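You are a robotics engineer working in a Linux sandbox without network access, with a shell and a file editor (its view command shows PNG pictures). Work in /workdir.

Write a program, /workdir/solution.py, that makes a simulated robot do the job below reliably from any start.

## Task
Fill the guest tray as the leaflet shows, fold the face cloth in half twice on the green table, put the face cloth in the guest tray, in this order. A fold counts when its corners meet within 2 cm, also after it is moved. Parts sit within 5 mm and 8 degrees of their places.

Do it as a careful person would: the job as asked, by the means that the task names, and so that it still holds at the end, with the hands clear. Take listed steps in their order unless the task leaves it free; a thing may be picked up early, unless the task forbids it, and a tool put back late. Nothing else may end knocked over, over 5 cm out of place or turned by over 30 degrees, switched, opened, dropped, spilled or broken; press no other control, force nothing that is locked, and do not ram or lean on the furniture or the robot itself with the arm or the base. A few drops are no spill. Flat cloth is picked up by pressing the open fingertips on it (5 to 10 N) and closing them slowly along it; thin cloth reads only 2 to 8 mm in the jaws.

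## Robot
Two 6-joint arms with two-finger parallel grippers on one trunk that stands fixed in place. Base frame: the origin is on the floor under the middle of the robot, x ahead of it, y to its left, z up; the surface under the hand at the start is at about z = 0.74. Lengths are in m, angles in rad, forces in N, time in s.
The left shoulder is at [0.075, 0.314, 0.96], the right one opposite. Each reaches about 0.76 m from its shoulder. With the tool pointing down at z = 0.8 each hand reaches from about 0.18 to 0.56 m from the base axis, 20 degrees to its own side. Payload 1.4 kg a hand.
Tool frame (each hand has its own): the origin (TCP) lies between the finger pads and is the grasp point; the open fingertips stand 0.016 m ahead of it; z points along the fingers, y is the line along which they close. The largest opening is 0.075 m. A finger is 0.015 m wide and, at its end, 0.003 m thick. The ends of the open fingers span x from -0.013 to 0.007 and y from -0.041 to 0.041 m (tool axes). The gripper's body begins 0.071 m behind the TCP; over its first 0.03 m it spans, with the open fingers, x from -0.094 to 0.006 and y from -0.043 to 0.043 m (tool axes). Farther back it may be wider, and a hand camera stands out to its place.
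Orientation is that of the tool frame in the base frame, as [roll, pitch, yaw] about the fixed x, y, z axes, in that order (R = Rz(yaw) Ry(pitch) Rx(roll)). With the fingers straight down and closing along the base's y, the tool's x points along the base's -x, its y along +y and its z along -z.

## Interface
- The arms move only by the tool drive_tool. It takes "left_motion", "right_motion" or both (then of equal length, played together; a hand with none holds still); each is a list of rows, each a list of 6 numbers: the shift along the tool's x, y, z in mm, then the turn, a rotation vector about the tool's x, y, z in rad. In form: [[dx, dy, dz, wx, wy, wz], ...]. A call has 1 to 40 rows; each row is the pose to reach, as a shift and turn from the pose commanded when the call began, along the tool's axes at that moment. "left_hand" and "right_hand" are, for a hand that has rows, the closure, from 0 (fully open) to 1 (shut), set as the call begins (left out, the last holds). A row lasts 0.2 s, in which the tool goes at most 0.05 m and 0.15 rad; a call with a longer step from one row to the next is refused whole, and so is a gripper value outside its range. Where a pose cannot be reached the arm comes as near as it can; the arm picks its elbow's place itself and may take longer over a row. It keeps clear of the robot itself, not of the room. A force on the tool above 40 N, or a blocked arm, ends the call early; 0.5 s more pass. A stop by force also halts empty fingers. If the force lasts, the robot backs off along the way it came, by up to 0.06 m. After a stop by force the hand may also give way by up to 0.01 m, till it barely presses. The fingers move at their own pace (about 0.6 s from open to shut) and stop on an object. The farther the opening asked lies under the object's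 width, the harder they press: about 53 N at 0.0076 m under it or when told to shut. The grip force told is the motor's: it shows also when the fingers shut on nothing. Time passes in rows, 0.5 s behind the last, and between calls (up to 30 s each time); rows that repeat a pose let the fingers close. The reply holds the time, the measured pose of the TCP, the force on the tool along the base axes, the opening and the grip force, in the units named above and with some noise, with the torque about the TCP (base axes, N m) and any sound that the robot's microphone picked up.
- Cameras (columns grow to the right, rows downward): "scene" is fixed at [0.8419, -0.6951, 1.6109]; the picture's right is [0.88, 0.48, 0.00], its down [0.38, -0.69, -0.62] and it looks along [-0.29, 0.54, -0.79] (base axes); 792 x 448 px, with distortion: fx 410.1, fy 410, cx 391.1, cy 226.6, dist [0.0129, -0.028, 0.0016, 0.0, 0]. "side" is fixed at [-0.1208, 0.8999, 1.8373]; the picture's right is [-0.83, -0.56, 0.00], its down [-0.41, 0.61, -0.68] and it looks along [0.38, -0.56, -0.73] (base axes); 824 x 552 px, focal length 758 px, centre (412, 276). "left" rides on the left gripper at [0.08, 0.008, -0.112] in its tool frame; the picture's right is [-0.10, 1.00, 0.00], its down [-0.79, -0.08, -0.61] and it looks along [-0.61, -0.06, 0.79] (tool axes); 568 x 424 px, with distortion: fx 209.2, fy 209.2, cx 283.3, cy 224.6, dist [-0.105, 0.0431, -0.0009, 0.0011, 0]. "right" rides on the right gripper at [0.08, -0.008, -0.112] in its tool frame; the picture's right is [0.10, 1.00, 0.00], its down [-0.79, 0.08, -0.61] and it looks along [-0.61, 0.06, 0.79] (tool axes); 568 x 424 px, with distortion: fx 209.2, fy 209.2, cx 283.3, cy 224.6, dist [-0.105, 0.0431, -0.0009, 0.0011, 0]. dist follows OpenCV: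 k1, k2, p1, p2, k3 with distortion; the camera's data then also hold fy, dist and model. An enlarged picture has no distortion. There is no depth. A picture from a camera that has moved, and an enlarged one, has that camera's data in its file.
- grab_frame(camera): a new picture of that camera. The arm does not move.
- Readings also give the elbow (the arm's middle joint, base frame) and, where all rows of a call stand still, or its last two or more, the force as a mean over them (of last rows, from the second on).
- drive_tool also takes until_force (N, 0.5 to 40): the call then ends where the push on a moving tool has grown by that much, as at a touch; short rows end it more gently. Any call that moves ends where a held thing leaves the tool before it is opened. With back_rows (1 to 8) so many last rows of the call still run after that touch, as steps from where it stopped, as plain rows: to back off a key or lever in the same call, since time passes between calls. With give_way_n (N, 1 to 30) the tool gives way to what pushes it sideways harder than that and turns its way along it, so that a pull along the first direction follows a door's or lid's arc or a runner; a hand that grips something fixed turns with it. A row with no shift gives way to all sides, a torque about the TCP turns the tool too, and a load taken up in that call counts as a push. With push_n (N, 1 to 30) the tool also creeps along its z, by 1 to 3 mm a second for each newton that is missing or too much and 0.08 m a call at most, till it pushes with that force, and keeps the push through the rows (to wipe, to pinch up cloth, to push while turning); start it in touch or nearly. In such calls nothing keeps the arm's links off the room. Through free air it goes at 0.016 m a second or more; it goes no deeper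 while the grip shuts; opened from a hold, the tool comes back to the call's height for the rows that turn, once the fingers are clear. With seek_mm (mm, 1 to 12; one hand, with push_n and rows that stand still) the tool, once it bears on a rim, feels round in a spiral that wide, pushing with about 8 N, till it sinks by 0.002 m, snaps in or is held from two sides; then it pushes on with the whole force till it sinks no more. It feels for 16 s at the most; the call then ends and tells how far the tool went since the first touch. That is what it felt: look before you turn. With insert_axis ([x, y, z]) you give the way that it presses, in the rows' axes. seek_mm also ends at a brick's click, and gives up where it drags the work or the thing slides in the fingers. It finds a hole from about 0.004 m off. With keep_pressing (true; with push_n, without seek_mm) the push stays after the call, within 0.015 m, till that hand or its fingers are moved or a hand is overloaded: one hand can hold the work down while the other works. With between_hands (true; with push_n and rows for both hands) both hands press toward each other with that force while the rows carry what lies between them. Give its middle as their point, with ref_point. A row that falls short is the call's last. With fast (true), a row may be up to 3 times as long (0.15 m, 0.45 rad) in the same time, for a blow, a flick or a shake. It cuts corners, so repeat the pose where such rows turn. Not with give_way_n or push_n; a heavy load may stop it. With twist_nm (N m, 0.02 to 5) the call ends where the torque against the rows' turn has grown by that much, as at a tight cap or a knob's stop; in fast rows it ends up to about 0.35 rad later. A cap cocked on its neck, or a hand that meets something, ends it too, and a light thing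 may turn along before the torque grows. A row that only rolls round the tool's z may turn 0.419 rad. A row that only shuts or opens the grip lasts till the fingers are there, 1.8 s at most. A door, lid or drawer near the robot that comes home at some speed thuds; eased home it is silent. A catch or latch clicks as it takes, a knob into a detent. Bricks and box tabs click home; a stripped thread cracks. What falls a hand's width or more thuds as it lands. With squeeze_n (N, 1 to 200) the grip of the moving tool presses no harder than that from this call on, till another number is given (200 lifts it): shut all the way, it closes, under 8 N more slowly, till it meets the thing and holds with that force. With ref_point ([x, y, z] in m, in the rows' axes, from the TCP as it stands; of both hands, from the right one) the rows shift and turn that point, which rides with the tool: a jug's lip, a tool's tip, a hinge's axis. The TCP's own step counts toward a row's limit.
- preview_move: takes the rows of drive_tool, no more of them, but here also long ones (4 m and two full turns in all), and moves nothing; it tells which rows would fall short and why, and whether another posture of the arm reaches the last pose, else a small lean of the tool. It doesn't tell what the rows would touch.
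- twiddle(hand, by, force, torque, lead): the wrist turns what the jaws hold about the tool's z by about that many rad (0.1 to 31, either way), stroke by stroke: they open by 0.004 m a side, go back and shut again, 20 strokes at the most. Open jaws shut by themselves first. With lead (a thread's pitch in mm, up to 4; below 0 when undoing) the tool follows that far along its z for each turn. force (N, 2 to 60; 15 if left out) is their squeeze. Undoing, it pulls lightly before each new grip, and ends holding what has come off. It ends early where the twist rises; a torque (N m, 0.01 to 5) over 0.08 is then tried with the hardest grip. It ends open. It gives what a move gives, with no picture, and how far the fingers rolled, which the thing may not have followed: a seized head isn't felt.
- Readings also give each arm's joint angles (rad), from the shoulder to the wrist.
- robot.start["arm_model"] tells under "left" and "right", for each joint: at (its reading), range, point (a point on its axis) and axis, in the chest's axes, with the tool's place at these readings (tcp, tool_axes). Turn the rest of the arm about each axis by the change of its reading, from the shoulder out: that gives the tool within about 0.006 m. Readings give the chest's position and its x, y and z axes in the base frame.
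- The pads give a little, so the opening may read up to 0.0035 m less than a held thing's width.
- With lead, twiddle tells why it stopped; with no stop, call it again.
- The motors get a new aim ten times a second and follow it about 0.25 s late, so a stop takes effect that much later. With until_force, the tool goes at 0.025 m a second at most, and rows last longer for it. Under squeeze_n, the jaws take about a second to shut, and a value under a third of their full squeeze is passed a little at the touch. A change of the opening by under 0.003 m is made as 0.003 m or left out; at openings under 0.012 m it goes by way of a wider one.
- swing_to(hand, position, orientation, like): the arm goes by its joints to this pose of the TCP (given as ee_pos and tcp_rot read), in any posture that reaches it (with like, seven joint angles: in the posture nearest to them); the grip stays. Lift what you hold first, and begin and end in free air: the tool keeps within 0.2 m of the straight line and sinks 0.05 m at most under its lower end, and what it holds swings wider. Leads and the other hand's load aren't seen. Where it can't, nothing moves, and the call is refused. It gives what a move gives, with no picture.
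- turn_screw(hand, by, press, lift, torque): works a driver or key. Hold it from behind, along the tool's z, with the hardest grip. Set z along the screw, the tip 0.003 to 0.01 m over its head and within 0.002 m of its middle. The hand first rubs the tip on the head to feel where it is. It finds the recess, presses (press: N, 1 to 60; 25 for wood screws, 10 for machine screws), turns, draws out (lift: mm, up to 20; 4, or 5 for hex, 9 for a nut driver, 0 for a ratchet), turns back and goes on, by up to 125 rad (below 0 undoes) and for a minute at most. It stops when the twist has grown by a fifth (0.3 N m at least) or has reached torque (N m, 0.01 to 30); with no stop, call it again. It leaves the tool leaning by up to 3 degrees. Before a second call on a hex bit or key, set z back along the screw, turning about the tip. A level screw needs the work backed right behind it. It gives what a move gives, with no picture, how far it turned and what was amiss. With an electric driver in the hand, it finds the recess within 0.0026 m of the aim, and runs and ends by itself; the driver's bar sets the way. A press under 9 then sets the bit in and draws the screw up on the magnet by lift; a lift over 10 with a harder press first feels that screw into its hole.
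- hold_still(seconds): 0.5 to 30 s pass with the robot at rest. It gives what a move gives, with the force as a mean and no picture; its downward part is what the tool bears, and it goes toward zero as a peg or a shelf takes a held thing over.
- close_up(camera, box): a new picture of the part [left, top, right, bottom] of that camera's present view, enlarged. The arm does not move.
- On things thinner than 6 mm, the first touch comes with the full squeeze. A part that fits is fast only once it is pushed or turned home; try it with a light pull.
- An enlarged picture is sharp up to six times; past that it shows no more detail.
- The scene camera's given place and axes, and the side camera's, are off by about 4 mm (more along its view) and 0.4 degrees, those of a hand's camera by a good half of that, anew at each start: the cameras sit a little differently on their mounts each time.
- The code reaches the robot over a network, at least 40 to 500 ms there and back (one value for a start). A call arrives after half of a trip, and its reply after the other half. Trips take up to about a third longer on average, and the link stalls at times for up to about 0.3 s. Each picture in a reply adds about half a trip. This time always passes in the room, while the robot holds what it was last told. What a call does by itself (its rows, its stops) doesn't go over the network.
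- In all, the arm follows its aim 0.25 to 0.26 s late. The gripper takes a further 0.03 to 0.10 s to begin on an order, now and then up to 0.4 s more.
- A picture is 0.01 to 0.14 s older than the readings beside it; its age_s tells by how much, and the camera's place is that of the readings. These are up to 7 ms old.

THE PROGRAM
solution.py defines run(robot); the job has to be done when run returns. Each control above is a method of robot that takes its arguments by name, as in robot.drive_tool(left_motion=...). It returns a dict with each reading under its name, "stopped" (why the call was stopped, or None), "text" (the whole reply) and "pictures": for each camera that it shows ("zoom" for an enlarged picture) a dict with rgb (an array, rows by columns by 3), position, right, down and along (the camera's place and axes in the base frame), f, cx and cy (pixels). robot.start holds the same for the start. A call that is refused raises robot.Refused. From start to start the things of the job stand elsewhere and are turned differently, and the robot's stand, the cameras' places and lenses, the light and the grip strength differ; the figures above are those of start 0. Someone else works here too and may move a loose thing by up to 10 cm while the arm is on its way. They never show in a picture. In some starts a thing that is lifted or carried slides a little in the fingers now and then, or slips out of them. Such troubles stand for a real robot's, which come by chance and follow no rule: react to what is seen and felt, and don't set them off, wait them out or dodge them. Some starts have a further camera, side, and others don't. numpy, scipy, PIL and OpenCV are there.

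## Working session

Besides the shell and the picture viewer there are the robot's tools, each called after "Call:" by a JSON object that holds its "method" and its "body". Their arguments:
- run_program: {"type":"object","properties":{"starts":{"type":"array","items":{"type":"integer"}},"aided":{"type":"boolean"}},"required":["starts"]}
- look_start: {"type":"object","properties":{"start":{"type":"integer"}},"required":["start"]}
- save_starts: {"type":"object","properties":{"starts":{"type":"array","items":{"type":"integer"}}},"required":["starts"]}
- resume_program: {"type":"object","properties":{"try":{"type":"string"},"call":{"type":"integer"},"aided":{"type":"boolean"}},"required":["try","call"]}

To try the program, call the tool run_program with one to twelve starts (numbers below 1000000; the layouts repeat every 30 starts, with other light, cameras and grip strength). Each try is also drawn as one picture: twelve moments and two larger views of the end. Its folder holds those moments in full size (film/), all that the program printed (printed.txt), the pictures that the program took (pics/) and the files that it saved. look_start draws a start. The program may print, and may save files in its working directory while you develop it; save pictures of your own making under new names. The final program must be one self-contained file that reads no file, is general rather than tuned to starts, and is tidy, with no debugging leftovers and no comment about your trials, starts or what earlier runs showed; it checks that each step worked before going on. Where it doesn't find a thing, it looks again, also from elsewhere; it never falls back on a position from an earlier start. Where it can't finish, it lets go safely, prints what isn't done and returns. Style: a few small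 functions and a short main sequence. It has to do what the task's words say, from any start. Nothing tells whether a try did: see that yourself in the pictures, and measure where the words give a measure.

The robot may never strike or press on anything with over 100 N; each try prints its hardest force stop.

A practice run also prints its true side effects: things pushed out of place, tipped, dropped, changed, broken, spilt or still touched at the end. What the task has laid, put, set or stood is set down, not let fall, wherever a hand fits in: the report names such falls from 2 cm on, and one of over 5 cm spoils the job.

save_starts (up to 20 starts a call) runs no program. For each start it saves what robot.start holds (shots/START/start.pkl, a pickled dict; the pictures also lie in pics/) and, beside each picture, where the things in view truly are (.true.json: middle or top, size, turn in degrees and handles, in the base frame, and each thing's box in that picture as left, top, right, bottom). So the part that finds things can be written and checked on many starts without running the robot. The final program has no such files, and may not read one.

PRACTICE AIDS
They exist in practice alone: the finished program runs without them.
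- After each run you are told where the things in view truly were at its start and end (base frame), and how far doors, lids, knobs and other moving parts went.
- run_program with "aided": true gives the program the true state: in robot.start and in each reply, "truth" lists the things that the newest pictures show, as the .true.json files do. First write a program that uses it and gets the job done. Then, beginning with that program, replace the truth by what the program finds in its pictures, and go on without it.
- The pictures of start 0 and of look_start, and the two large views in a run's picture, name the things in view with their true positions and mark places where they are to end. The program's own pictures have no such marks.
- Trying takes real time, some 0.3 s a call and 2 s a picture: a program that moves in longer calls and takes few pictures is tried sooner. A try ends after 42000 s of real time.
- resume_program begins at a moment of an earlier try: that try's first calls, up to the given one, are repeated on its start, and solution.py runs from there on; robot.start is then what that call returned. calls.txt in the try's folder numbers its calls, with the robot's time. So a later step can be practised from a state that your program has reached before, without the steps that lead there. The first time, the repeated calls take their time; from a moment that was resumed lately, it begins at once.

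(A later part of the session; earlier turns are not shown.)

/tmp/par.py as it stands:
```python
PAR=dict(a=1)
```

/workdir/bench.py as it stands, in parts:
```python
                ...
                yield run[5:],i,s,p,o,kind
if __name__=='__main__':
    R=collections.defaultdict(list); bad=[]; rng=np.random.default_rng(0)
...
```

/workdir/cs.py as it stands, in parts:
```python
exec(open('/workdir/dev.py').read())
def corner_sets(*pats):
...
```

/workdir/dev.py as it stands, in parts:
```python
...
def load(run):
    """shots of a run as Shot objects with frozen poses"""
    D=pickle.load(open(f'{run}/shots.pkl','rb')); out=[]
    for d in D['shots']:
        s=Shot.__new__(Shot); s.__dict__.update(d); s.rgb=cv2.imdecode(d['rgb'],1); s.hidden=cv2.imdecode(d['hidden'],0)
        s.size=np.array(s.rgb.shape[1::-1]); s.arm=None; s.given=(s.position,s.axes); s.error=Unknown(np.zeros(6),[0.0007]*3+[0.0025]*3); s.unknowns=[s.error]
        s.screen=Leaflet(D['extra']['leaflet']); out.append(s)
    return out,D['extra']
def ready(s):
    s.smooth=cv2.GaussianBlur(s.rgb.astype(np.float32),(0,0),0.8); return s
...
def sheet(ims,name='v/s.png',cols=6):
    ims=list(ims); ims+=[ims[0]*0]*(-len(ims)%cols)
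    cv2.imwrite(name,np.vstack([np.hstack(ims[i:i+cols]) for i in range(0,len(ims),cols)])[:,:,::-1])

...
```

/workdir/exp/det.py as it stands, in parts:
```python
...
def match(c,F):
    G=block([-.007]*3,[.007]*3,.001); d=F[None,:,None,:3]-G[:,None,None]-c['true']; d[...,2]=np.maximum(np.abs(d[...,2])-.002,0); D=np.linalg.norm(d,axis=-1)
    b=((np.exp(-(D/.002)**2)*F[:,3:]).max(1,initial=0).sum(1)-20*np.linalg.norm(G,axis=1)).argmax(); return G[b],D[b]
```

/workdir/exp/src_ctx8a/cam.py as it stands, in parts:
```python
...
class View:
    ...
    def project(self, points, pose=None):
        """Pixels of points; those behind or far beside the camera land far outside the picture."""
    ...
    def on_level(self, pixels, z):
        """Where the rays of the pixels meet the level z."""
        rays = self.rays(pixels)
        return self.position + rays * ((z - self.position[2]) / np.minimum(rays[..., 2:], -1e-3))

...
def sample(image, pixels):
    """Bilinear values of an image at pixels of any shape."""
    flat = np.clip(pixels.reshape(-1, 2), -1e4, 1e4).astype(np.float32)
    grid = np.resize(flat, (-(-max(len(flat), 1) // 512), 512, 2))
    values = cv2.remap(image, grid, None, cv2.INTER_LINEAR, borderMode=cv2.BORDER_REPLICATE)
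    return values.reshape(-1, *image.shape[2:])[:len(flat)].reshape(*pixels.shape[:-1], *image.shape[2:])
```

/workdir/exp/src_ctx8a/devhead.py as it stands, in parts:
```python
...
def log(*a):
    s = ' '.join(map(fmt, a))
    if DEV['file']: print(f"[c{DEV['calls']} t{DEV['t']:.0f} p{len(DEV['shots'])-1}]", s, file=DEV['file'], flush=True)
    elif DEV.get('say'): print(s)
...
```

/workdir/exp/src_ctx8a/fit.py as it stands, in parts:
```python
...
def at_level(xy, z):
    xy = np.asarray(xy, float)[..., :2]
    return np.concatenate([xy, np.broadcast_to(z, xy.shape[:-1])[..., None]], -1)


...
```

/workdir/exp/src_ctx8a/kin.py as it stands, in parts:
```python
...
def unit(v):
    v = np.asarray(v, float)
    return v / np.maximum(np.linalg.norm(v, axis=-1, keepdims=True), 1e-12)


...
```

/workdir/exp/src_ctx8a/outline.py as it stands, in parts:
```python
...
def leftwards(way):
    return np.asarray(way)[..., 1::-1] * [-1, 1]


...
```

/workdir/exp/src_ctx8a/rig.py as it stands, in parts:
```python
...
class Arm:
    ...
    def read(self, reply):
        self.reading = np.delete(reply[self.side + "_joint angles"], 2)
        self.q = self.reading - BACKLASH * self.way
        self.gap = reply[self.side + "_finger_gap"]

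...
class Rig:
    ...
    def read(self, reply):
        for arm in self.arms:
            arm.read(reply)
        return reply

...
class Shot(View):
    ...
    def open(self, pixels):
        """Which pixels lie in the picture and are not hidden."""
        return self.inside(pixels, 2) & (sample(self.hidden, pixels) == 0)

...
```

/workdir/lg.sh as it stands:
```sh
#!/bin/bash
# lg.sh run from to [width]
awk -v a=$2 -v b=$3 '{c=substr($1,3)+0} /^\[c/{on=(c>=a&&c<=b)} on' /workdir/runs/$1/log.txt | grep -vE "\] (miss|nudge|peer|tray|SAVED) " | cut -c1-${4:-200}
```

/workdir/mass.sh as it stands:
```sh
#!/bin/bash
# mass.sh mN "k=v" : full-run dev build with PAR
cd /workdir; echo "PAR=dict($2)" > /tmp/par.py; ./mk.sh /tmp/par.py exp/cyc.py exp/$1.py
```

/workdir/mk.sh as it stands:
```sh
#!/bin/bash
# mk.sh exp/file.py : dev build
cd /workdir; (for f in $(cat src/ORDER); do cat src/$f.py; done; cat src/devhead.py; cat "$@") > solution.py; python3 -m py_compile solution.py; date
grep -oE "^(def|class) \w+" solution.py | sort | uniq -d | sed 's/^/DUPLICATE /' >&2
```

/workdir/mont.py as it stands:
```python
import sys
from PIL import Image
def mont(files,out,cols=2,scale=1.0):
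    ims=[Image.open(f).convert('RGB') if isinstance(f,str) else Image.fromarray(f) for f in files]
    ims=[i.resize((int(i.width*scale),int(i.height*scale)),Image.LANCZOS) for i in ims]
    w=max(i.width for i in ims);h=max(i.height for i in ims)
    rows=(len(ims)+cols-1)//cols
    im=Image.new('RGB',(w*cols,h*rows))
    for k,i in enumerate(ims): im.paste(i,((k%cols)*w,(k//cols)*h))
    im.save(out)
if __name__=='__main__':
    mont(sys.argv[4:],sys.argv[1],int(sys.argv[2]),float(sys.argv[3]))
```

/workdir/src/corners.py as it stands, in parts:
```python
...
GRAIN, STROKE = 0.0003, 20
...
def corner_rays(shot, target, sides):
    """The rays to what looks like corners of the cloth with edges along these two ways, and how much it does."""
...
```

View /workdir/v/s.png

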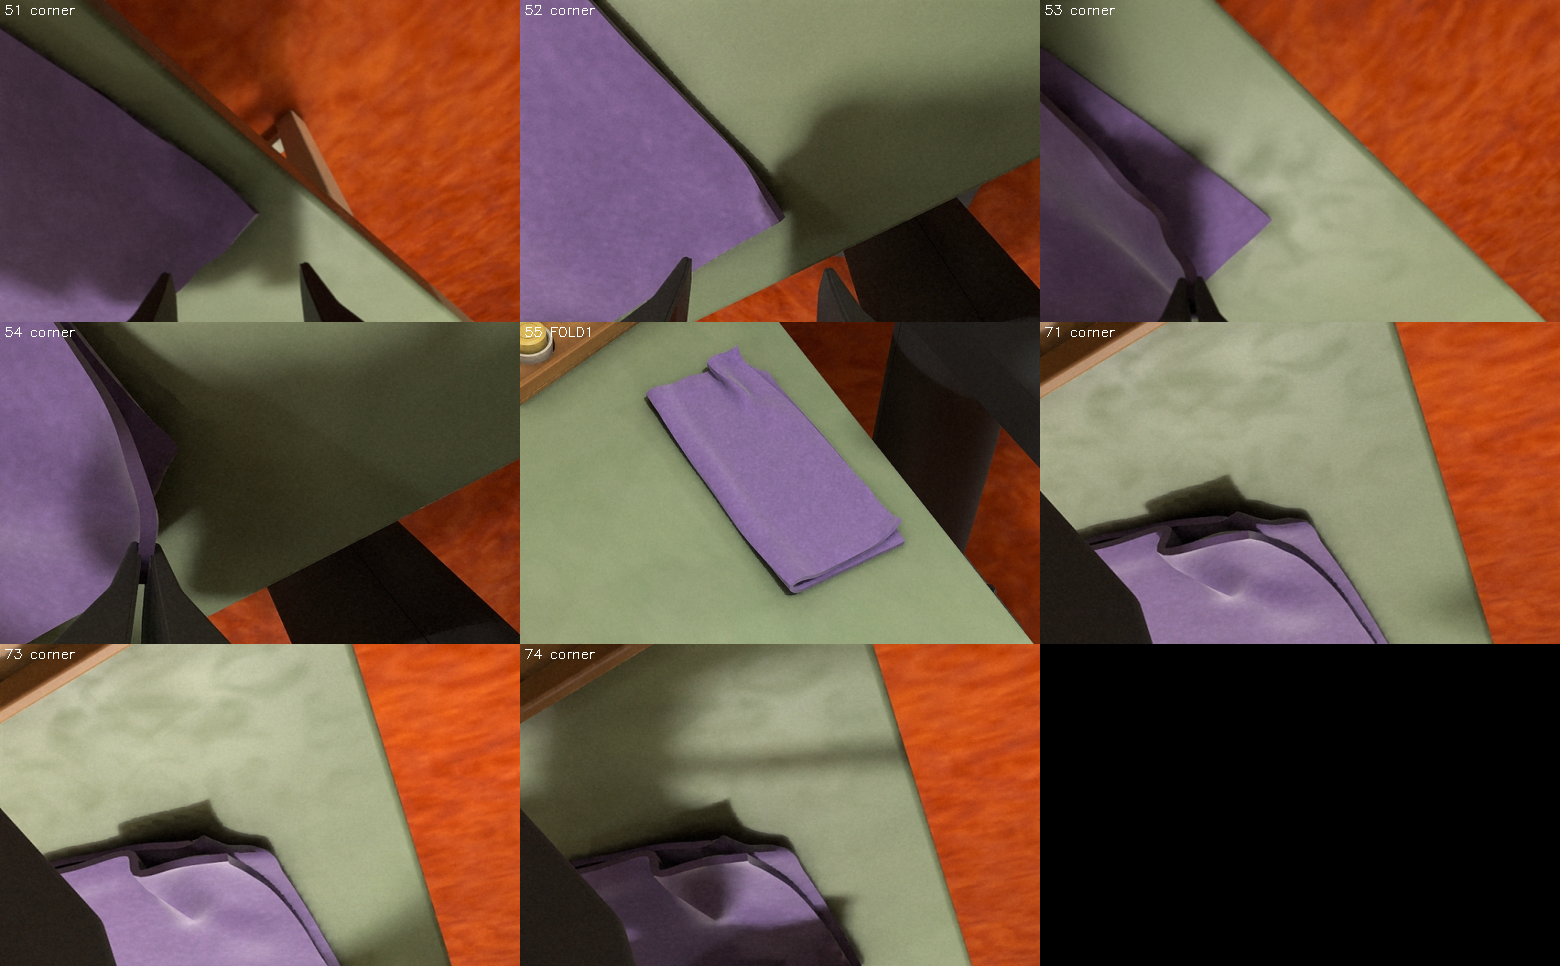

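```bash
cd /workdir && cat att.py | head -30; python3 - <<'E'
import re,glob,ast,numpy as np
rows=[]
for f in sorted(glob.glob('runs/05*/log.txt')+glob.glob('runs/06*/log.txt')):
    L=open(f).read().split('\n'); C=[]
    for l in L:
        m=re.match(r'\[c(\d+).*?\] corner (\[.*?\]) (\[.*?\]) ([\d.]+) (\[.*)',l)
        if m:
            T=np.array(ast.literal_eval(m[5])[0])
            if np.sort(T[:,2])[-2]>40: C.append((m[1],np.array(ast.literal_eval(m[3]))*1000,float(m[4]),T))
    for a,b in zip(C[::2],C[1::2]):
        T=a[3][np.argsort(a[3][:,2])[:2]]; T=T[np.argsort(-T[:,1])]
        rows.append(f"{f[5:-8]} c{a[0]} {a[2]:.2f} {b[2]:.2f} len {np.linalg.norm(a[1]-b[1]):.0f} true {np.linalg.norm(T[0]-T[1]):.0f} z {T[:,2]} e {(a[1]-T[0,:2]).round()} {(b[1]-T[1,:2]).round()}")
print('\n'.join(rows))
E
```

```text
import sys,re,glob,numpy as np
np.set_printoptions(precision=1,suppress=True,linewidth=200)
def cl(line): return np.array(eval(re.search(r'\[\[\[.*?\]\]',line).group(0)[1:]),float)
def unit(v): return v/np.linalg.norm(v)
def attempts(*pats):
  A=[]
  for d in sorted(sum([glob.glob(f'/workdir/runs/{a}') for a in pats],[])):
    try: L=open(d+'/log.txt').read().split('\n')
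    except FileNotFoundError: continue
    a={}; tune={}
    for l in L:
        m=re.match(r'\[c(\d+) t(\d+) p(-?\d+)\] (\S+)(.*)',l)
        if not m: continue
        c,t,p,tag,rest=m.groups()
        if tag=='TUNE': tune=eval(rest[:rest.index('}')+1])
        elif tag=='FLAT': a=dict(run=d.split('/')[-1],c=int(c),Q=[],scoop=[],**tune); A.append(a)
        elif tag=='shut' and a and 'nip' not in a: a['nip']=[float(x) for x in re.findall(r'\[([\d.]+), \[',l)]
        elif tag=='FOLD1':
            C=cl(l); o=np.argsort(C[:,1]); r,lf=o[:2],o[2:]
            best=min([(C[i,2]+C[j,2],i,j) for i in r for j in lf if (i-j)%2==1] or [(0,r[0],lf[0])]); L1,L4=best[1:]; L2=r.sum()-L1; L3=lf.sum()-L4
            a['order']=[L1,L2,L3,L4]; a['F1']=C[a['order']]
        elif tag in('FOLD2','LAID') and 'order' in a: a[{'FOLD2':'F2','LAID':'LD'}[tag]]=cl(l)[a['order']]
        elif tag=='folded' and a: a['Q'].append(np.array(eval(re.search(r'\[\[.*?\]\]',rest).group(0)))*1000)
        elif tag=='scoop' and a: a['scoop'].append(float(rest.split()[0]))
        elif tag in('held','carried') and 'how' in a and 'LD' not in a: a.setdefault('mid',[]).append((tag,cl(l)[a['order']],int(p)))
        elif tag=='grab' and a: a['how']=rest
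        elif tag=='bay' and a: a['along']=np.array(eval(re.search(r'\[.*?\]',rest).group(0)))
  return A
def frame(along): return np.array([[along[1],-along[0]],along]).T
def span(C): return np.linalg.norm(C[:,None,:2]-C[:,:2],axis=2).max()
050_start12 c374 1.00 0.99 len 299 true 295 z [5 3] e [-4.  1.] [-6. -3.]
050_start6 c314 0.98 0.93 len 296 true 293 z [ 7 11] e [ 5. -0.] [-1. -4.]
050_start6 c601 0.98 0.99 len 299 true 296 z [14  3] e [6. 2.] [ 3. -1.]
050_start6 c758 0.99 0.94 len 296 true 291 z [ 5 13] e [7. 0.] [-2. -4.]
050_start7 c281 1.00 0.99 len 300 true 298 z [3 3] e [-4. -0.] [-5. -2.]
050_start7 c444 1.00 1.00 len 299 true 296 z [3 4] e [-3.  1.] [-6. -2.]
050_start7 c586 0.97 0.97 len 298 true 294 z [12  3] e [-5.  3.] [-7. -1.]
058_start7 c829 0.95 0.98 len 299 true 295 z [4 7] e [-6.  2.] [-5. -2.]
059_start1 c398 0.99 0.95 len 298 true 292 z [3 3] e [-2.  2.] [-3. -4.]
059_start1 c611 0.98 0.98 len 296 true 292 z [3 3] e [-1.  2.] [-2. -2.]
059_start1 c834 0.99 0.95 len 298 true 293 z [ 4 11] e [-2.  2.] [-6. -3.]
059_start14 c309 0.97 0.97 len 298 true 291 z [13  8] e [0. 6.] [-1. -1.]
059_start14 c502 0.58 0.94 len 296 true 297 z [3 3] e [-7.  0.] [0. 1.]
059_start19 c537 0.94 0.93 len 297 true 292 z [9 3] e [-6.  6.] [-9.  0.]
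059_start19 c748 0.97 0.95 len 297 true 291 z [ 5 12] e [-8.  3.] [-12.  -3.]
059_start19 c978 0.98 0.99 len 300 true 297 z [3 3] e [-7.  3.] [-8.  0.]
059_start21 c283 0.98 0.84 len 299 true 297 z [3 3] e [-1.  0.] [ 1. -2.]
059_start21 c485 0.97 0.94 len 295 true 290 z [6 9] e [-0.  1.] [-3. -4.]
059_start21 c677 1.00 1.00 len 299 true 295 z [4 6] e [2. 2.] [-2. -2.]
059_start21 c875 0.99 0.98 len 296 true 291 z [3 3] e [2. 3.] [-3. -2.]
059_start3 c344 0.99 0.95 len 298 true 296 z [3 3] e [0. 8.] [-4.  6.]
059_start3 c558 0.98 0.95 len 297 true 297 z [ 3 12] e [-2.  6.] [-5.  6.]
059_start3 c803 0.99 0.98 len 296 true 295 z [7 9] e [-3.  7.] [-7.  6.]
059_start3 c1050 0.72 0.63 len 313 true 293 z [ 6 12] e [-5.  6.] [ 18. -16.]
059_start5 c282 0.98 0.96 len 298 true 295 z [ 3 11] e [-2.  5.] [-7.  2.]
059_start5 c390 0.98 0.99 len 298 true 296 z [9 8] e [-4.  5.] [-4.  3.]
059_start5 c572 0.99 0.98 len 298 true 296 z [11  4] e [-4.  5.] [-4.  3.]
060_start7 c807 0.99 0.73 len 296 true 270 z [3 3] e [-4.  1.] [-20. -27.]
```

```bash
cd /workdir && cat cs.py; ./lg.sh 060_start7 615 640 200; cat > cv.py <<'E'
# cv.py RUN note index : rectified views of one corner set with truth (green), detections (red) and ray hits (yellow)
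exec(open('/workdir/dev.py').read())
import re,ast
def sets(run):
    S,X=load('/workdir/runs/'+run); out=[]; last=None
    for l in open(f'/workdir/runs/{run}/log.txt'):
        m=re.match(r'\[c(\d+) t\d+ p(-?\d+)\] (\S+) (.*)',l)
        if not m: continue
        if m[3]=='seen': last=np.array(ast.literal_eval(m[4])[0])/1000+[0,0,.74]
        if re.fullmatch(r'C\d',m[3]):
            n=int(m[4].split()[0]); p=int(m[2]); out.append(dict(run=run,note=m[3],c=int(m[1]),shots=S[p-n+1:p+1],T=last,D=np.array(ast.literal_eval(m[4].split(None,2)[2]))/1000))
    return out
H=dict(C0=.008,C1=.008,C2=.014,C3=.02,C4=.02)
def geo(s):
    c,inw=s['shots'][0].more; return at_level(c+.012*inw,.74+H[s['note']]),unit(np.array([inw-leftwards(inw),inw+leftwards(inw)]))
def tiles(s,hits=True):
    target,sides=geo(s); ims=[]
    for u in s['shots']:
        ready(u); g=target+at_level(np.stack(np.meshgrid(*[np.arange(-.045,.045,GRAIN)[:300]]*2),-1)@sides,0.)
        im=np.clip(np.sqrt(sample(u.smooth,u.project(g))/255)*290-15,0,255).astype(np.uint8).copy()
        def px(P): return ((u.on_level(u.project(P),target[2])[...,:2]-target[:2])@sides.T+.045)/GRAIN
        for P in s['T']: cv2.circle(im,tuple(px(P).round().astype(int)),2,(0,255,0),-1)
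        for P in s['D']: cv2.circle(im,tuple(px(P).round().astype(int)),7,(255,0,0),1)
        if hits:
            r,sc=corner_rays(u,target,sides)
            for a,b in zip(r,sc): v=tuple(px(u.position+a*.2).round().astype(int)); cv2.circle(im,v,1,(255,255,0),-1); cv2.putText(im,str(int(b*10)),(v[0]+3,v[1]-3),0,.35,(255,255,0))
        ims.append(im)
    return ims+[ims[0]*0]*(6-len(ims))
if __name__=='__main__':
    A=[s for s in sets(sys.argv[1]) if str(s['c']) in sys.argv[2:]]; sheet(sum([tiles(s) for s in A],[]))
E
python3 cv.py 060_start7 639 685 857
```

```text
exec(open('/workdir/dev.py').read())
def corner_sets(*pats):
    out=[]
    for d in sorted(sum([glob.glob(f'/workdir/runs/{a}/shots.pkl') for a in pats],[])):
        d=d[:-10]; f=d+'/csets.pkl'
        if not os.path.exists(f):
            D=pickle.load(open(d+'/shots.pkl','rb')); sets={}
            for s in D['shots']:
                if str(s['note'])[0]=='C': sets.setdefault((s['note'],tuple(s['hands'][0])),[]).append(s)
            pickle.dump(list(sets.values()),open(f,'wb'))
        for S in pickle.load(open(f,'rb')):
            corner,inward=S[0]['hands'][:2]; T=[t for s in S for t in s['truth'] or [] if 'cloth' in t['name']]
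            if not T: continue
            C=np.array(T[0]['own_corners']); n=2 if S[0]['note'] in('C0','C1') else 4
            C=C[np.argsort(np.linalg.norm(C[:,:2]-corner,axis=1))[:n]]; C=C[np.argsort(C[:,2])]
            out.append(dict(name=f"{d.split('/')[-1].replace('start','')} c{S[0]['call']} {S[0]['note']}",note=S[0]['note'],raw=S,corner=corner,inward=inward,true=C,span=np.linalg.norm(C[:,None,:2]-C[:,:2],axis=2).max()*1000))
    return out
def shots_of(c):
    out=[]
    for d in c['raw']:
        s=Shot.__new__(Shot); s.__dict__.update(d); s.rgb=cv2.imdecode(d['rgb'],1); s.hidden=cv2.imdecode(d['hidden'],0)
        s.size=np.array(s.rgb.shape[1::-1]); s.arm=None; out.append(ready(s))
    return out
def pic(s,marks=(),W=300,text='',img=None):
    im=(255*(s.rgb/255)**.55).astype(np.uint8) if img is None else img
    k=W/s.size[0]; im=cv2.resize(im,None,fx=k,fy=k,interpolation=cv2.INTER_AREA)
    for P,col,r in marks:
        for u in s.project(np.reshape(P,(-1,3)))*k: cv2.circle(im,tuple(u.round().astype(int)),r,col,1,cv2.LINE_AA)
    im=im[::-1,::-1].copy(); cv2.putText(im,text,(3,12),0,.42,(255,255,255)); return im
[c615 t0 p-1] resumed [0.102] [zoom]
[c621 t1272 p2] seen [[[302, -6, 3], [312, -17, 3], [300, -21, 10], [316, -19, 19]], 0.27]
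[c621 t1272 p2] folded [[0.3002, -0.0269], [0.4458, -0.0109], [0.4332, 0.1332], [0.2899, 0.1287]] [0.1465, 0.1446, 0.1433, 0.156] [0.0065, 0.0062, 0.005, 0.0029]
[c639 t1295 p8] C2 6 right [[296.4, -23.3, 752.6]]
[c639 t1295 p8] grab -1 0.05Traceback (most recent call last):
  File "/workdir/cv.py", line 30, in <module>
    A=[s for s in sets(sys.argv[1]) if str(s['c']) in sys.argv[2:]]; sheet(sum([tiles(s) for s in A],[]))
                                                                                ~~~~~^^^
  File "/workdir/cv.py", line 17, in tiles
    target,sides=geo(s); ims=[]
                 ~~~^^^
  File "/workdir/cv.py", line 15, in geo
    c,inw=s['shots'][0].more; return at_level(c+.012*inw,.74+H[s['note']]),unit(np.array([inw-leftwards(inw),inw+leftwards(inw)]))
          ^^^^^^^^^^^^^^^^^^
AttributeError: 'Shot' object has no attribute 'more'
```

View /workdir/v/s.png

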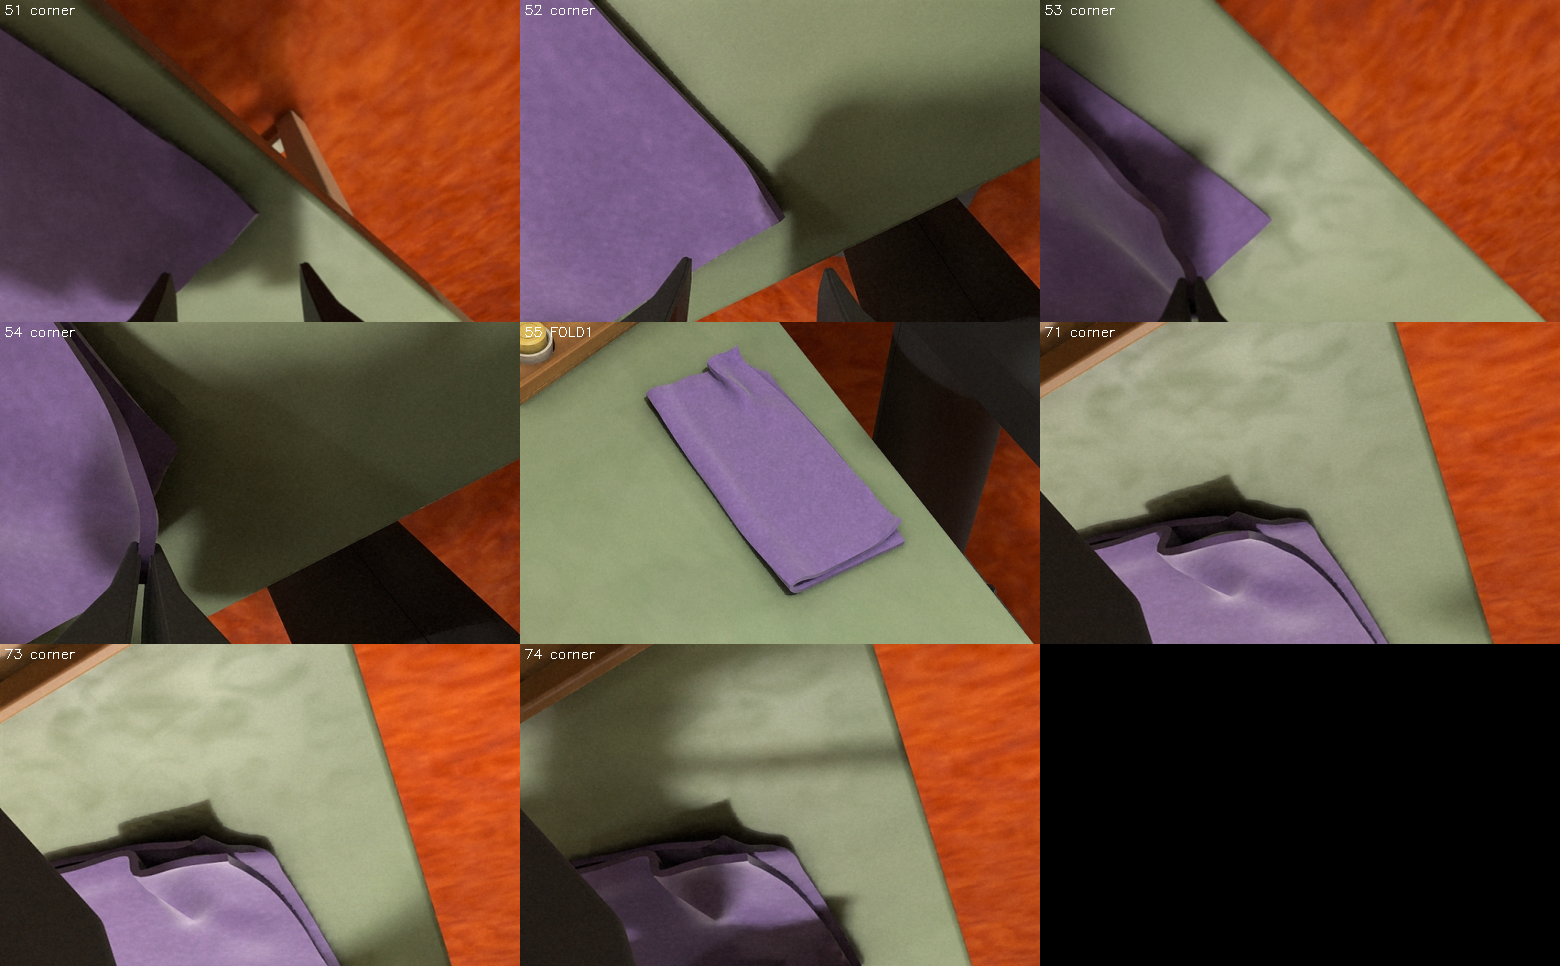

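```bash
cd /workdir && sed -i "s/s\['shots'\]\[0\].more/s['shots'][0].hands[:2]/" cv.py && python3 cv.py 060_start7 639 685 857 && echo ok
```

```text
ok
```

View /workdir/v/s.png

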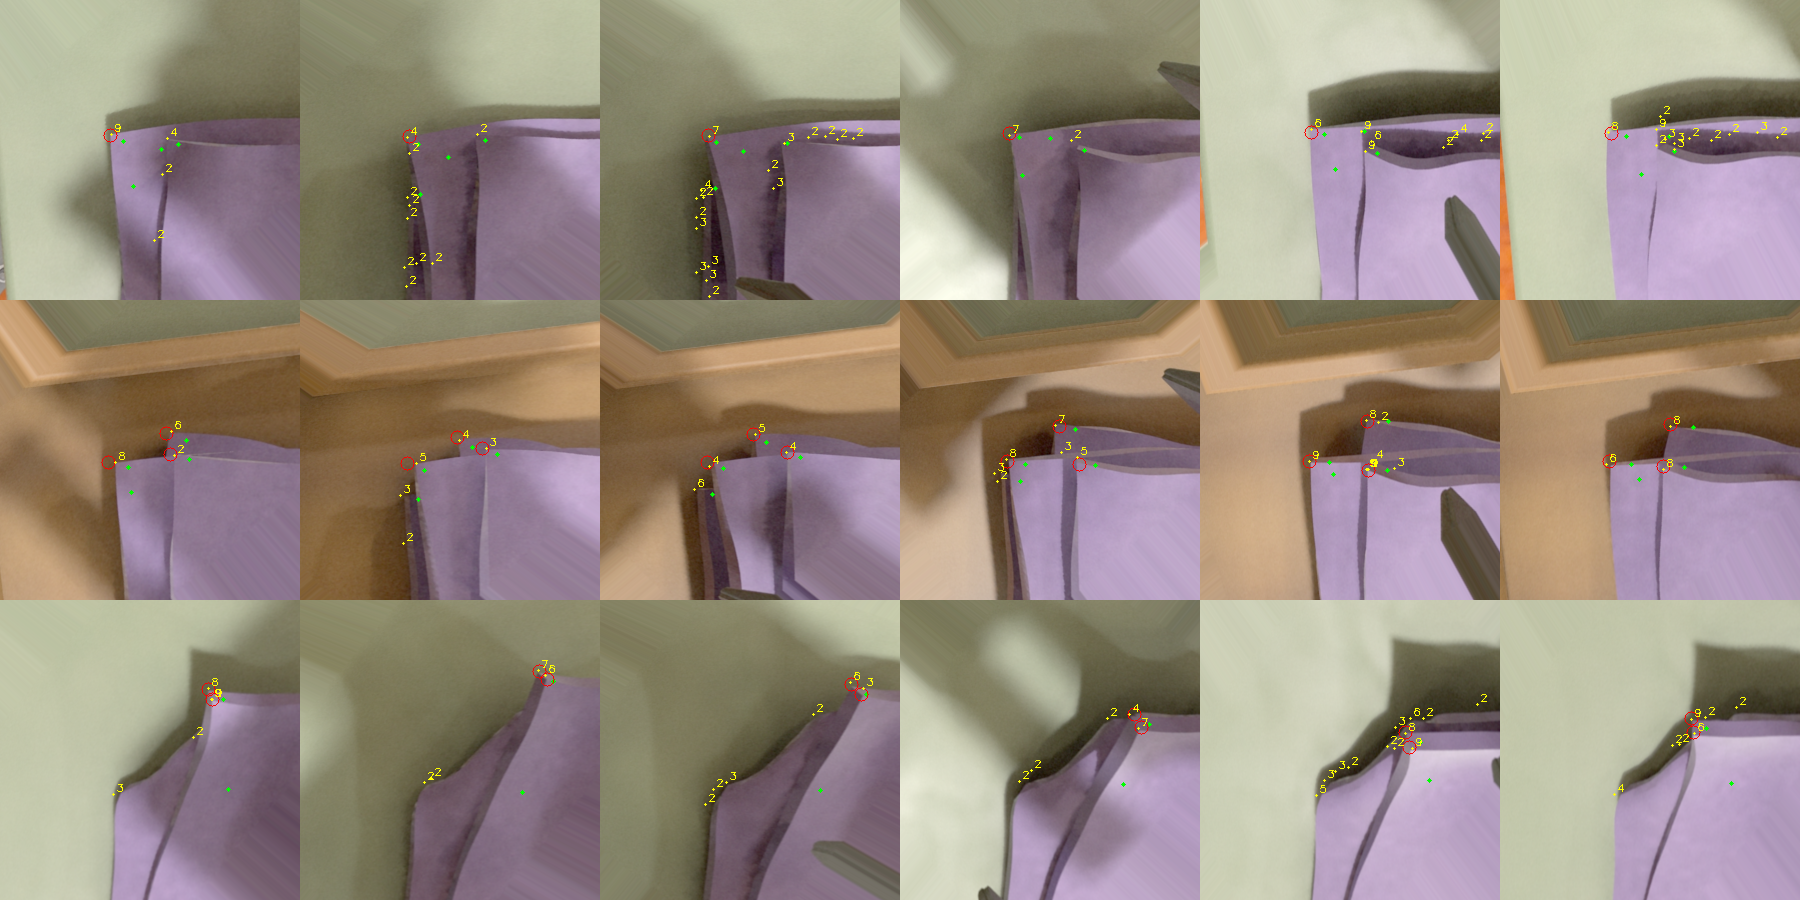

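```bash
cd /workdir && ./mass.sh m1 "n=5,limit=75,vary=dict(nip=(.032,.04),slack=(0,.008),w2=(.4,.5))" && df -h /workdir | tail -1
```

```text
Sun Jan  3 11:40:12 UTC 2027
/dev/vda        252G  5.5G   76G   7% /
```

Call:
{"method": "run_program", "body": {"starts": [0,2,4,8,10,11,20,28], "aided": true}}

```text
start 0: the program ran to its end; ended at 415 s after 205 calls; force stops 0; side effects: none; picture: runs/061_start0/film.png
truly, at the start (base frame, m): guest tray middle [0.494, -0.181, 0.753], turned 104.0 degrees; round soap dish middle [0.315, 0.438, 0.751], turned 122.0 degrees; round honey soap middle [0.547, 0.342, 0.754], turned -68.0 degrees; hand salve pot middle [0.645, 0.225, 0.761], turned -125.0 degrees; votive candle middle [0.38, 0.326, 0.765], turned -129.0 degrees; lip balm tube middle [0.373, 0.241, 0.773], turned -109.0 degrees; face cloth middle [0.483, 0.064, 0.763], its own corners [[0.505, 0.058, 0.743], [0.509, -0.043, 0.747], [0.458, 0.081, 0.798], [0.541, 0.178, 0.743]], 24% lying open; green table top [0.61, 0.05, 0.74], turned -90.0 degrees; guest tray top [0.545, -0.169, 0.746], turned 104.0 degrees
truly, at the end (base frame, m): guest tray middle [0.494, -0.181, 0.753], turned 104.0 degrees; round soap dish middle [0.41, -0.263, 0.757], turned -25.0 degrees; round honey soap middle [0.527, 0.215, 0.762], turned -71.0 degrees; hand salve pot middle [0.645, 0.225, 0.761], turned -125.0 degrees; votive candle middle [0.38, 0.326, 0.765], turned -129.0 degrees; lip balm tube middle [0.373, 0.241, 0.773], turned -109.0 degrees; face cloth middle [0.483, 0.064, 0.763], its own corners [[0.505, 0.058, 0.743], [0.509, -0.043, 0.747], [0.458, 0.081, 0.798], [0.541, 0.178, 0.743]], 24% lying open; green table top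 [0.61, 0.05, 0.74], turned -90.0 degrees; guest tray top [0.545, -0.169, 0.746], turned 104.0 degrees
, arm, part, pose)
    ~~~~^^^^^^^^^^^^^^^^^^^^^^^^
  File "solution.py", line 1334, in pick
    raise Trouble(f"the {part.name} is not where it was")
<run_path>.Trouble: the soap is not where it was

start 2: the program ran to its end; ended at 2478 s after 1250 calls; force stops 0; side effects: none; picture: runs/061_start2/film.png
truly, at the start (base frame, m): guest tray middle [0.522, -0.146, 0.753], turned 103.0 degrees; round soap dish middle [0.659, 0.436, 0.751], turned 175.0 degrees; round honey soap middle [0.313, 0.382, 0.754], turned 87.0 degrees; hand salve pot middle [0.537, 0.484, 0.761], turned 3.0 degrees; votive candle middle [0.368, 0.18, 0.765], turned 54.0 degrees; lip balm tube middle [0.462, 0.41, 0.773], turned -51.0 degrees; face cloth middle [0.516, 0.185, 0.763], its own corners [[0.541, 0.176, 0.743], [0.511, 0.074, 0.749], [0.559, 0.18, 0.791], [0.593, 0.284, 0.743]], 23% lying open; green table top [0.61, 0.1, 0.74], turned -90.0 degrees; guest tray top [0.572, -0.134, 0.746], turned 103.0 degrees
truly, at the end (base frame, m): guest tray middle [0.521, -0.145, 0.753], turned 103.0 degrees; round soap dish middle [0.439, -0.225, 0.757], turned 46.0 degrees; round honey soap middle [0.44, -0.227, 0.766], turned -25.0 degrees; hand salve pot middle [0.398, -0.153, 0.767], turned -90.0 degrees; votive candle middle [0.423, -0.09, 0.771], turned 24.0 degrees; lip balm tube middle [0.455, -0.152, 0.779], turned -121.0 degrees; face cloth middle [0.582, -0.144, 0.761], its own corners [[0.494, -0.1, 0.757], [0.503, -0.094, 0.775], [0.5, -0.105, 0.749], [0.505, -0.106, 0.757]], 25% lying open; green table top [0.61, 0.1, 0.74], turned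 -90.0 degrees; guest tray top [0.572, -0.133, 0.746], turned 103.0 degrees

start 4: the program ran to its end; ended at 2662 s after 1311 calls; force stops 0; side effects: none; picture: runs/061_start4/film.png
truly, at the start (base frame, m): guest tray middle [0.476, -0.182, 0.753], turned -89.0 degrees; round soap dish middle [0.53, 0.209, 0.751], turned 19.0 degrees; round honey soap middle [0.311, 0.183, 0.754], turned -62.0 degrees; hand salve pot middle [0.539, 0.307, 0.761], turned 49.0 degrees; votive candle middle [0.332, 0.373, 0.765], turned 96.0 degrees; lip balm tube middle [0.391, 0.212, 0.773], turned -106.0 degrees; face cloth middle [0.439, 0.059, 0.761], its own corners [[0.457, 0.05, 0.743], [0.485, -0.04, 0.751], [0.476, -0.039, 0.771], [0.479, 0.194, 0.743]], 26% lying open; green table top [0.56, 0.0, 0.74], turned -90.0 degrees; guest tray top [0.424, -0.183, 0.746], turned -89.0 degrees
truly, at the end (base frame, m): guest tray middle [0.476, -0.182, 0.753], turned -89.0 degrees; round soap dish middle [0.577, -0.12, 0.757], turned 127.0 degrees; round honey soap middle [0.578, -0.12, 0.766], turned -103.0 degrees; hand salve pot middle [0.602, -0.2, 0.767], turned -53.0 degrees; votive candle middle [0.561, -0.253, 0.771], turned -105.0 degrees; lip balm tube middle [0.544, -0.188, 0.779], turned -105.0 degrees; face cloth middle [0.423, -0.181, 0.758], its own corners [[0.361, -0.24, 0.768], [0.356, -0.253, 0.769], [0.357, -0.255, 0.753], [0.353, -0.249, 0.749]], 26% lying open; green table top [0.56, 0.0, 0.74], turned -90.0 degrees; guest tray top [0.424, -0.183, 0.746], turned -89.0 degrees

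start 8: the program ran to its end; ended at 2655 s after 1135 calls; force stops 0; side effects: none; picture: runs/061_start8/film.png
truly, at the start (base frame, m): guest tray middle [0.547, -0.289, 0.753], turned 82.0 degrees; round soap dish middle [0.65, 0.159, 0.751], turned 148.0 degrees; round honey soap middle [0.567, 0.23, 0.754], turned 106.0 degrees; hand salve pot middle [0.397, 0.037, 0.761], turned -175.0 degrees; votive candle middle [0.433, 0.182, 0.765], turned 107.0 degrees; lip balm tube middle [0.527, 0.144, 0.773], turned -55.0 degrees; face cloth middle [0.539, -0.041, 0.761], its own corners [[0.557, -0.05, 0.743], [0.585, -0.14, 0.751], [0.576, -0.139, 0.771], [0.579, 0.094, 0.743]], 26% lying open; green table top [0.66, -0.1, 0.74], turned -90.0 degrees; guest tray top [0.599, -0.296, 0.746], turned 82.0 degrees
truly, at the end (base frame, m): guest tray middle [0.547, -0.289, 0.753], turned 82.0 degrees; round soap dish middle [0.442, -0.335, 0.757], turned 75.0 degrees; round honey soap middle [0.443, -0.336, 0.766], turned -135.0 degrees; hand salve pot middle [0.427, -0.253, 0.767], turned -135.0 degrees; votive candle middle [0.475, -0.206, 0.771], turned 97.0 degrees; lip balm tube middle [0.482, -0.272, 0.779], turned -112.0 degrees; face cloth middle [0.428, 0.096, 0.747], its own corners [[0.342, 0.23, 0.758], [0.351, 0.239, 0.743], [0.371, -0.055, 0.743], [0.379, -0.054, 0.749]], 51% lying open; green table top [0.66, -0.1, 0.74], turned -90.0 degrees; guest tray top [0.599, -0.296, 0.746], turned 82.0 degrees

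start 10: the program ran to its end; ended at 2257 s after 1101 calls; force stops 0; side effects: none; picture: runs/061_start10/film.png
truly, at the start (base frame, m): guest tray middle [0.472, -0.252, 0.753], turned -13.0 degrees; round soap dish middle [0.576, 0.349, 0.751], turned -90.0 degrees; round honey soap middle [0.569, 0.264, 0.754], turned 55.0 degrees; hand salve pot middle [0.374, 0.339, 0.761], turned -50.0 degrees; votive candle middle [0.311, 0.162, 0.765], turned -1.0 degrees; lip balm tube middle [0.485, 0.225, 0.773], turned -93.0 degrees; face cloth middle [0.534, 0.08, 0.758], its own corners [[0.567, 0.056, 0.743], [0.555, -0.048, 0.748], [0.491, 0.172, 0.744], [0.613, 0.188, 0.743]], 30% lying open; green table top [0.61, 0.0, 0.74], turned -90.0 degrees; guest tray top [0.461, -0.302, 0.746], turned -13.0 degrees
truly, at the end (base frame, m): guest tray middle [0.474, -0.252, 0.753], turned -13.0 degrees; round soap dish middle [0.438, -0.14, 0.757], turned 80.0 degrees; round honey soap middle [0.437, -0.14, 0.766], turned -47.0 degrees; hand salve pot middle [0.521, -0.135, 0.767], turned -60.0 degrees; votive candle middle [0.565, -0.187, 0.771], turned -72.0 degrees; lip balm tube middle [0.496, -0.187, 0.779], turned 158.0 degrees; face cloth middle [0.379, 0.109, 0.746], its own corners [[0.335, -0.05, 0.748], [0.292, 0.236, 0.76], [0.298, 0.25, 0.743], [0.336, -0.044, 0.743]], 51% lying open; green table top [0.61, 0.0, 0.74], turned -90.0 degrees; guest tray top [0.462, -0.302, 0.746], turned -13.0 degrees

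start 11: the program ran to its end; ended at 2179 s after 1028 calls; force stops 0; side effects: none; picture: runs/061_start11/film.png
truly, at the start (base frame, m): guest tray middle [0.379, -0.123, 0.753], turned -67.0 degrees; round soap dish middle [0.275, 0.483, 0.751], turned 76.0 degrees; round honey soap middle [0.233, 0.185, 0.754], turned -177.0 degrees; hand salve pot middle [0.502, 0.446, 0.761], turned -45.0 degrees; votive candle middle [0.226, 0.304, 0.765], turned 52.0 degrees; lip balm tube middle [0.41, 0.451, 0.773], turned -99.0 degrees; face cloth middle [0.394, 0.211, 0.757], its own corners [[0.438, 0.189, 0.743], [0.455, 0.091, 0.749], [0.338, 0.241, 0.743], [0.457, 0.335, 0.743]], 36% lying open; green table top [0.51, 0.1, 0.74], turned -90.0 degrees; guest tray top [0.331, -0.143, 0.746], turned -67.0 degrees; guest tray leaflet middle [0.701, 0.149, 0.873], turned -87.0 degrees
truly, at the end (base frame, m): guest tray middle [0.379, -0.123, 0.753], turned -67.0 degrees; round soap dish middle [0.449, -0.03, 0.757], turned 106.0 degrees; round honey soap middle [0.45, -0.032, 0.766], turned -57.0 degrees; hand salve pot middle [0.503, -0.094, 0.767], turned 157.0 degrees; votive candle middle [0.483, -0.158, 0.771], turned -120.0 degrees; lip balm tube middle [0.446, -0.103, 0.779], turned -157.0 degrees; face cloth middle [0.382, 0.228, 0.748], its own corners [[0.332, 0.084, 0.743], [0.328, 0.368, 0.75], [0.325, 0.358, 0.751], [0.309, 0.085, 0.743]], 46% lying open; green table top [0.51, 0.1, 0.74], turned -90.0 degrees; guest tray top [0.331, -0.143, 0.746], turned -67.0 degrees

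start 20: the program ran to its end; ended at 2256 s after 1111 calls; force stops 0; side effects: none; picture: runs/061_start20/film.png
truly, at the start (base frame, m): guest tray middle [0.511, -0.137, 0.753], turned -175.0 degrees; round soap dish middle [0.398, 0.449, 0.751], turned 30.0 degrees; round honey soap middle [0.385, 0.308, 0.754], turned -178.0 degrees; hand salve pot middle [0.756, 0.228, 0.761], turned -180.0 degrees; votive candle middle [0.43, 0.121, 0.765], turned -13.0 degrees; lip balm tube middle [0.493, 0.439, 0.773], turned -103.0 degrees; face cloth middle [0.539, 0.159, 0.761], its own corners [[0.557, 0.15, 0.743], [0.585, 0.06, 0.751], [0.576, 0.061, 0.771], [0.579, 0.294, 0.743]], 26% lying open; green table top [0.66, 0.1, 0.74], turned -90.0 degrees; guest tray top [0.506, -0.086, 0.746], turned -175.0 degrees
truly, at the end (base frame, m): guest tray middle [0.511, -0.137, 0.753], turned -175.0 degrees; round soap dish middle [0.579, -0.231, 0.757], turned -112.0 degrees; round honey soap middle [0.581, -0.232, 0.766], turned -78.0 degrees; hand salve pot middle [0.503, -0.263, 0.767], turned 19.0 degrees; votive candle middle [0.445, -0.225, 0.771], turned -113.0 degrees; lip balm tube middle [0.508, -0.205, 0.779], turned 148.0 degrees; face cloth middle [0.514, -0.087, 0.76], its own corners [[0.477, -0.166, 0.755], [0.459, -0.164, 0.765], [0.467, -0.163, 0.767], [0.467, -0.179, 0.751]], 26% lying open; green table top [0.66, 0.1, 0.74], turned -90.0 degrees; guest tray top [0.507, -0.085, 0.746], turned -175.0 degrees

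start 28: the program ran to its end; ended at 2320 s after 1170 calls; force stops 1, the hardest at 40 N; side effects: none; picture: runs/061_start28/film.png
truly, at the start (base frame, m): guest tray middle [0.444, -0.147, 0.753], turned 111.0 degrees; round soap dish middle [0.559, 0.431, 0.751], turned -29.0 degrees; round honey soap middle [0.333, 0.455, 0.754], turned 137.0 degrees; hand salve pot middle [0.584, 0.323, 0.761], turned -92.0 degrees; votive candle middle [0.258, 0.408, 0.765], turned -79.0 degrees; lip balm tube middle [0.433, 0.416, 0.773], turned -103.0 degrees; face cloth middle [0.414, 0.146, 0.762], its own corners [[0.437, 0.14, 0.743], [0.456, 0.044, 0.75], [0.454, 0.039, 0.763], [0.442, 0.288, 0.743]], 26% lying open; green table top [0.56, 0.1, 0.74], turned -90.0 degrees; guest tray top [0.493, -0.129, 0.746], turned 111.0 degrees
truly, at the end (base frame, m): guest tray middle [0.444, -0.148, 0.753], turned 111.0 degrees; round soap dish middle [0.374, -0.238, 0.757], turned -174.0 degrees; round honey soap middle [0.376, -0.238, 0.766], turned -7.0 degrees; hand salve pot middle [0.322, -0.172, 0.767], turned -112.0 degrees; votive candle middle [0.343, -0.108, 0.771], turned 153.0 degrees; lip balm tube middle [0.379, -0.164, 0.779], turned 148.0 degrees; face cloth middle [0.369, 0.204, 0.749], its own corners [[0.263, 0.38, 0.746], [0.251, 0.087, 0.754], [0.393, 0.106, 0.75], [0.461, 0.198, 0.778]], 59% lying open; green table top [0.56, 0.1, 0.74], turned -90.0 degrees; guest tray top [0.493, -0.129, 0.746], turned 111.0 degrees
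```

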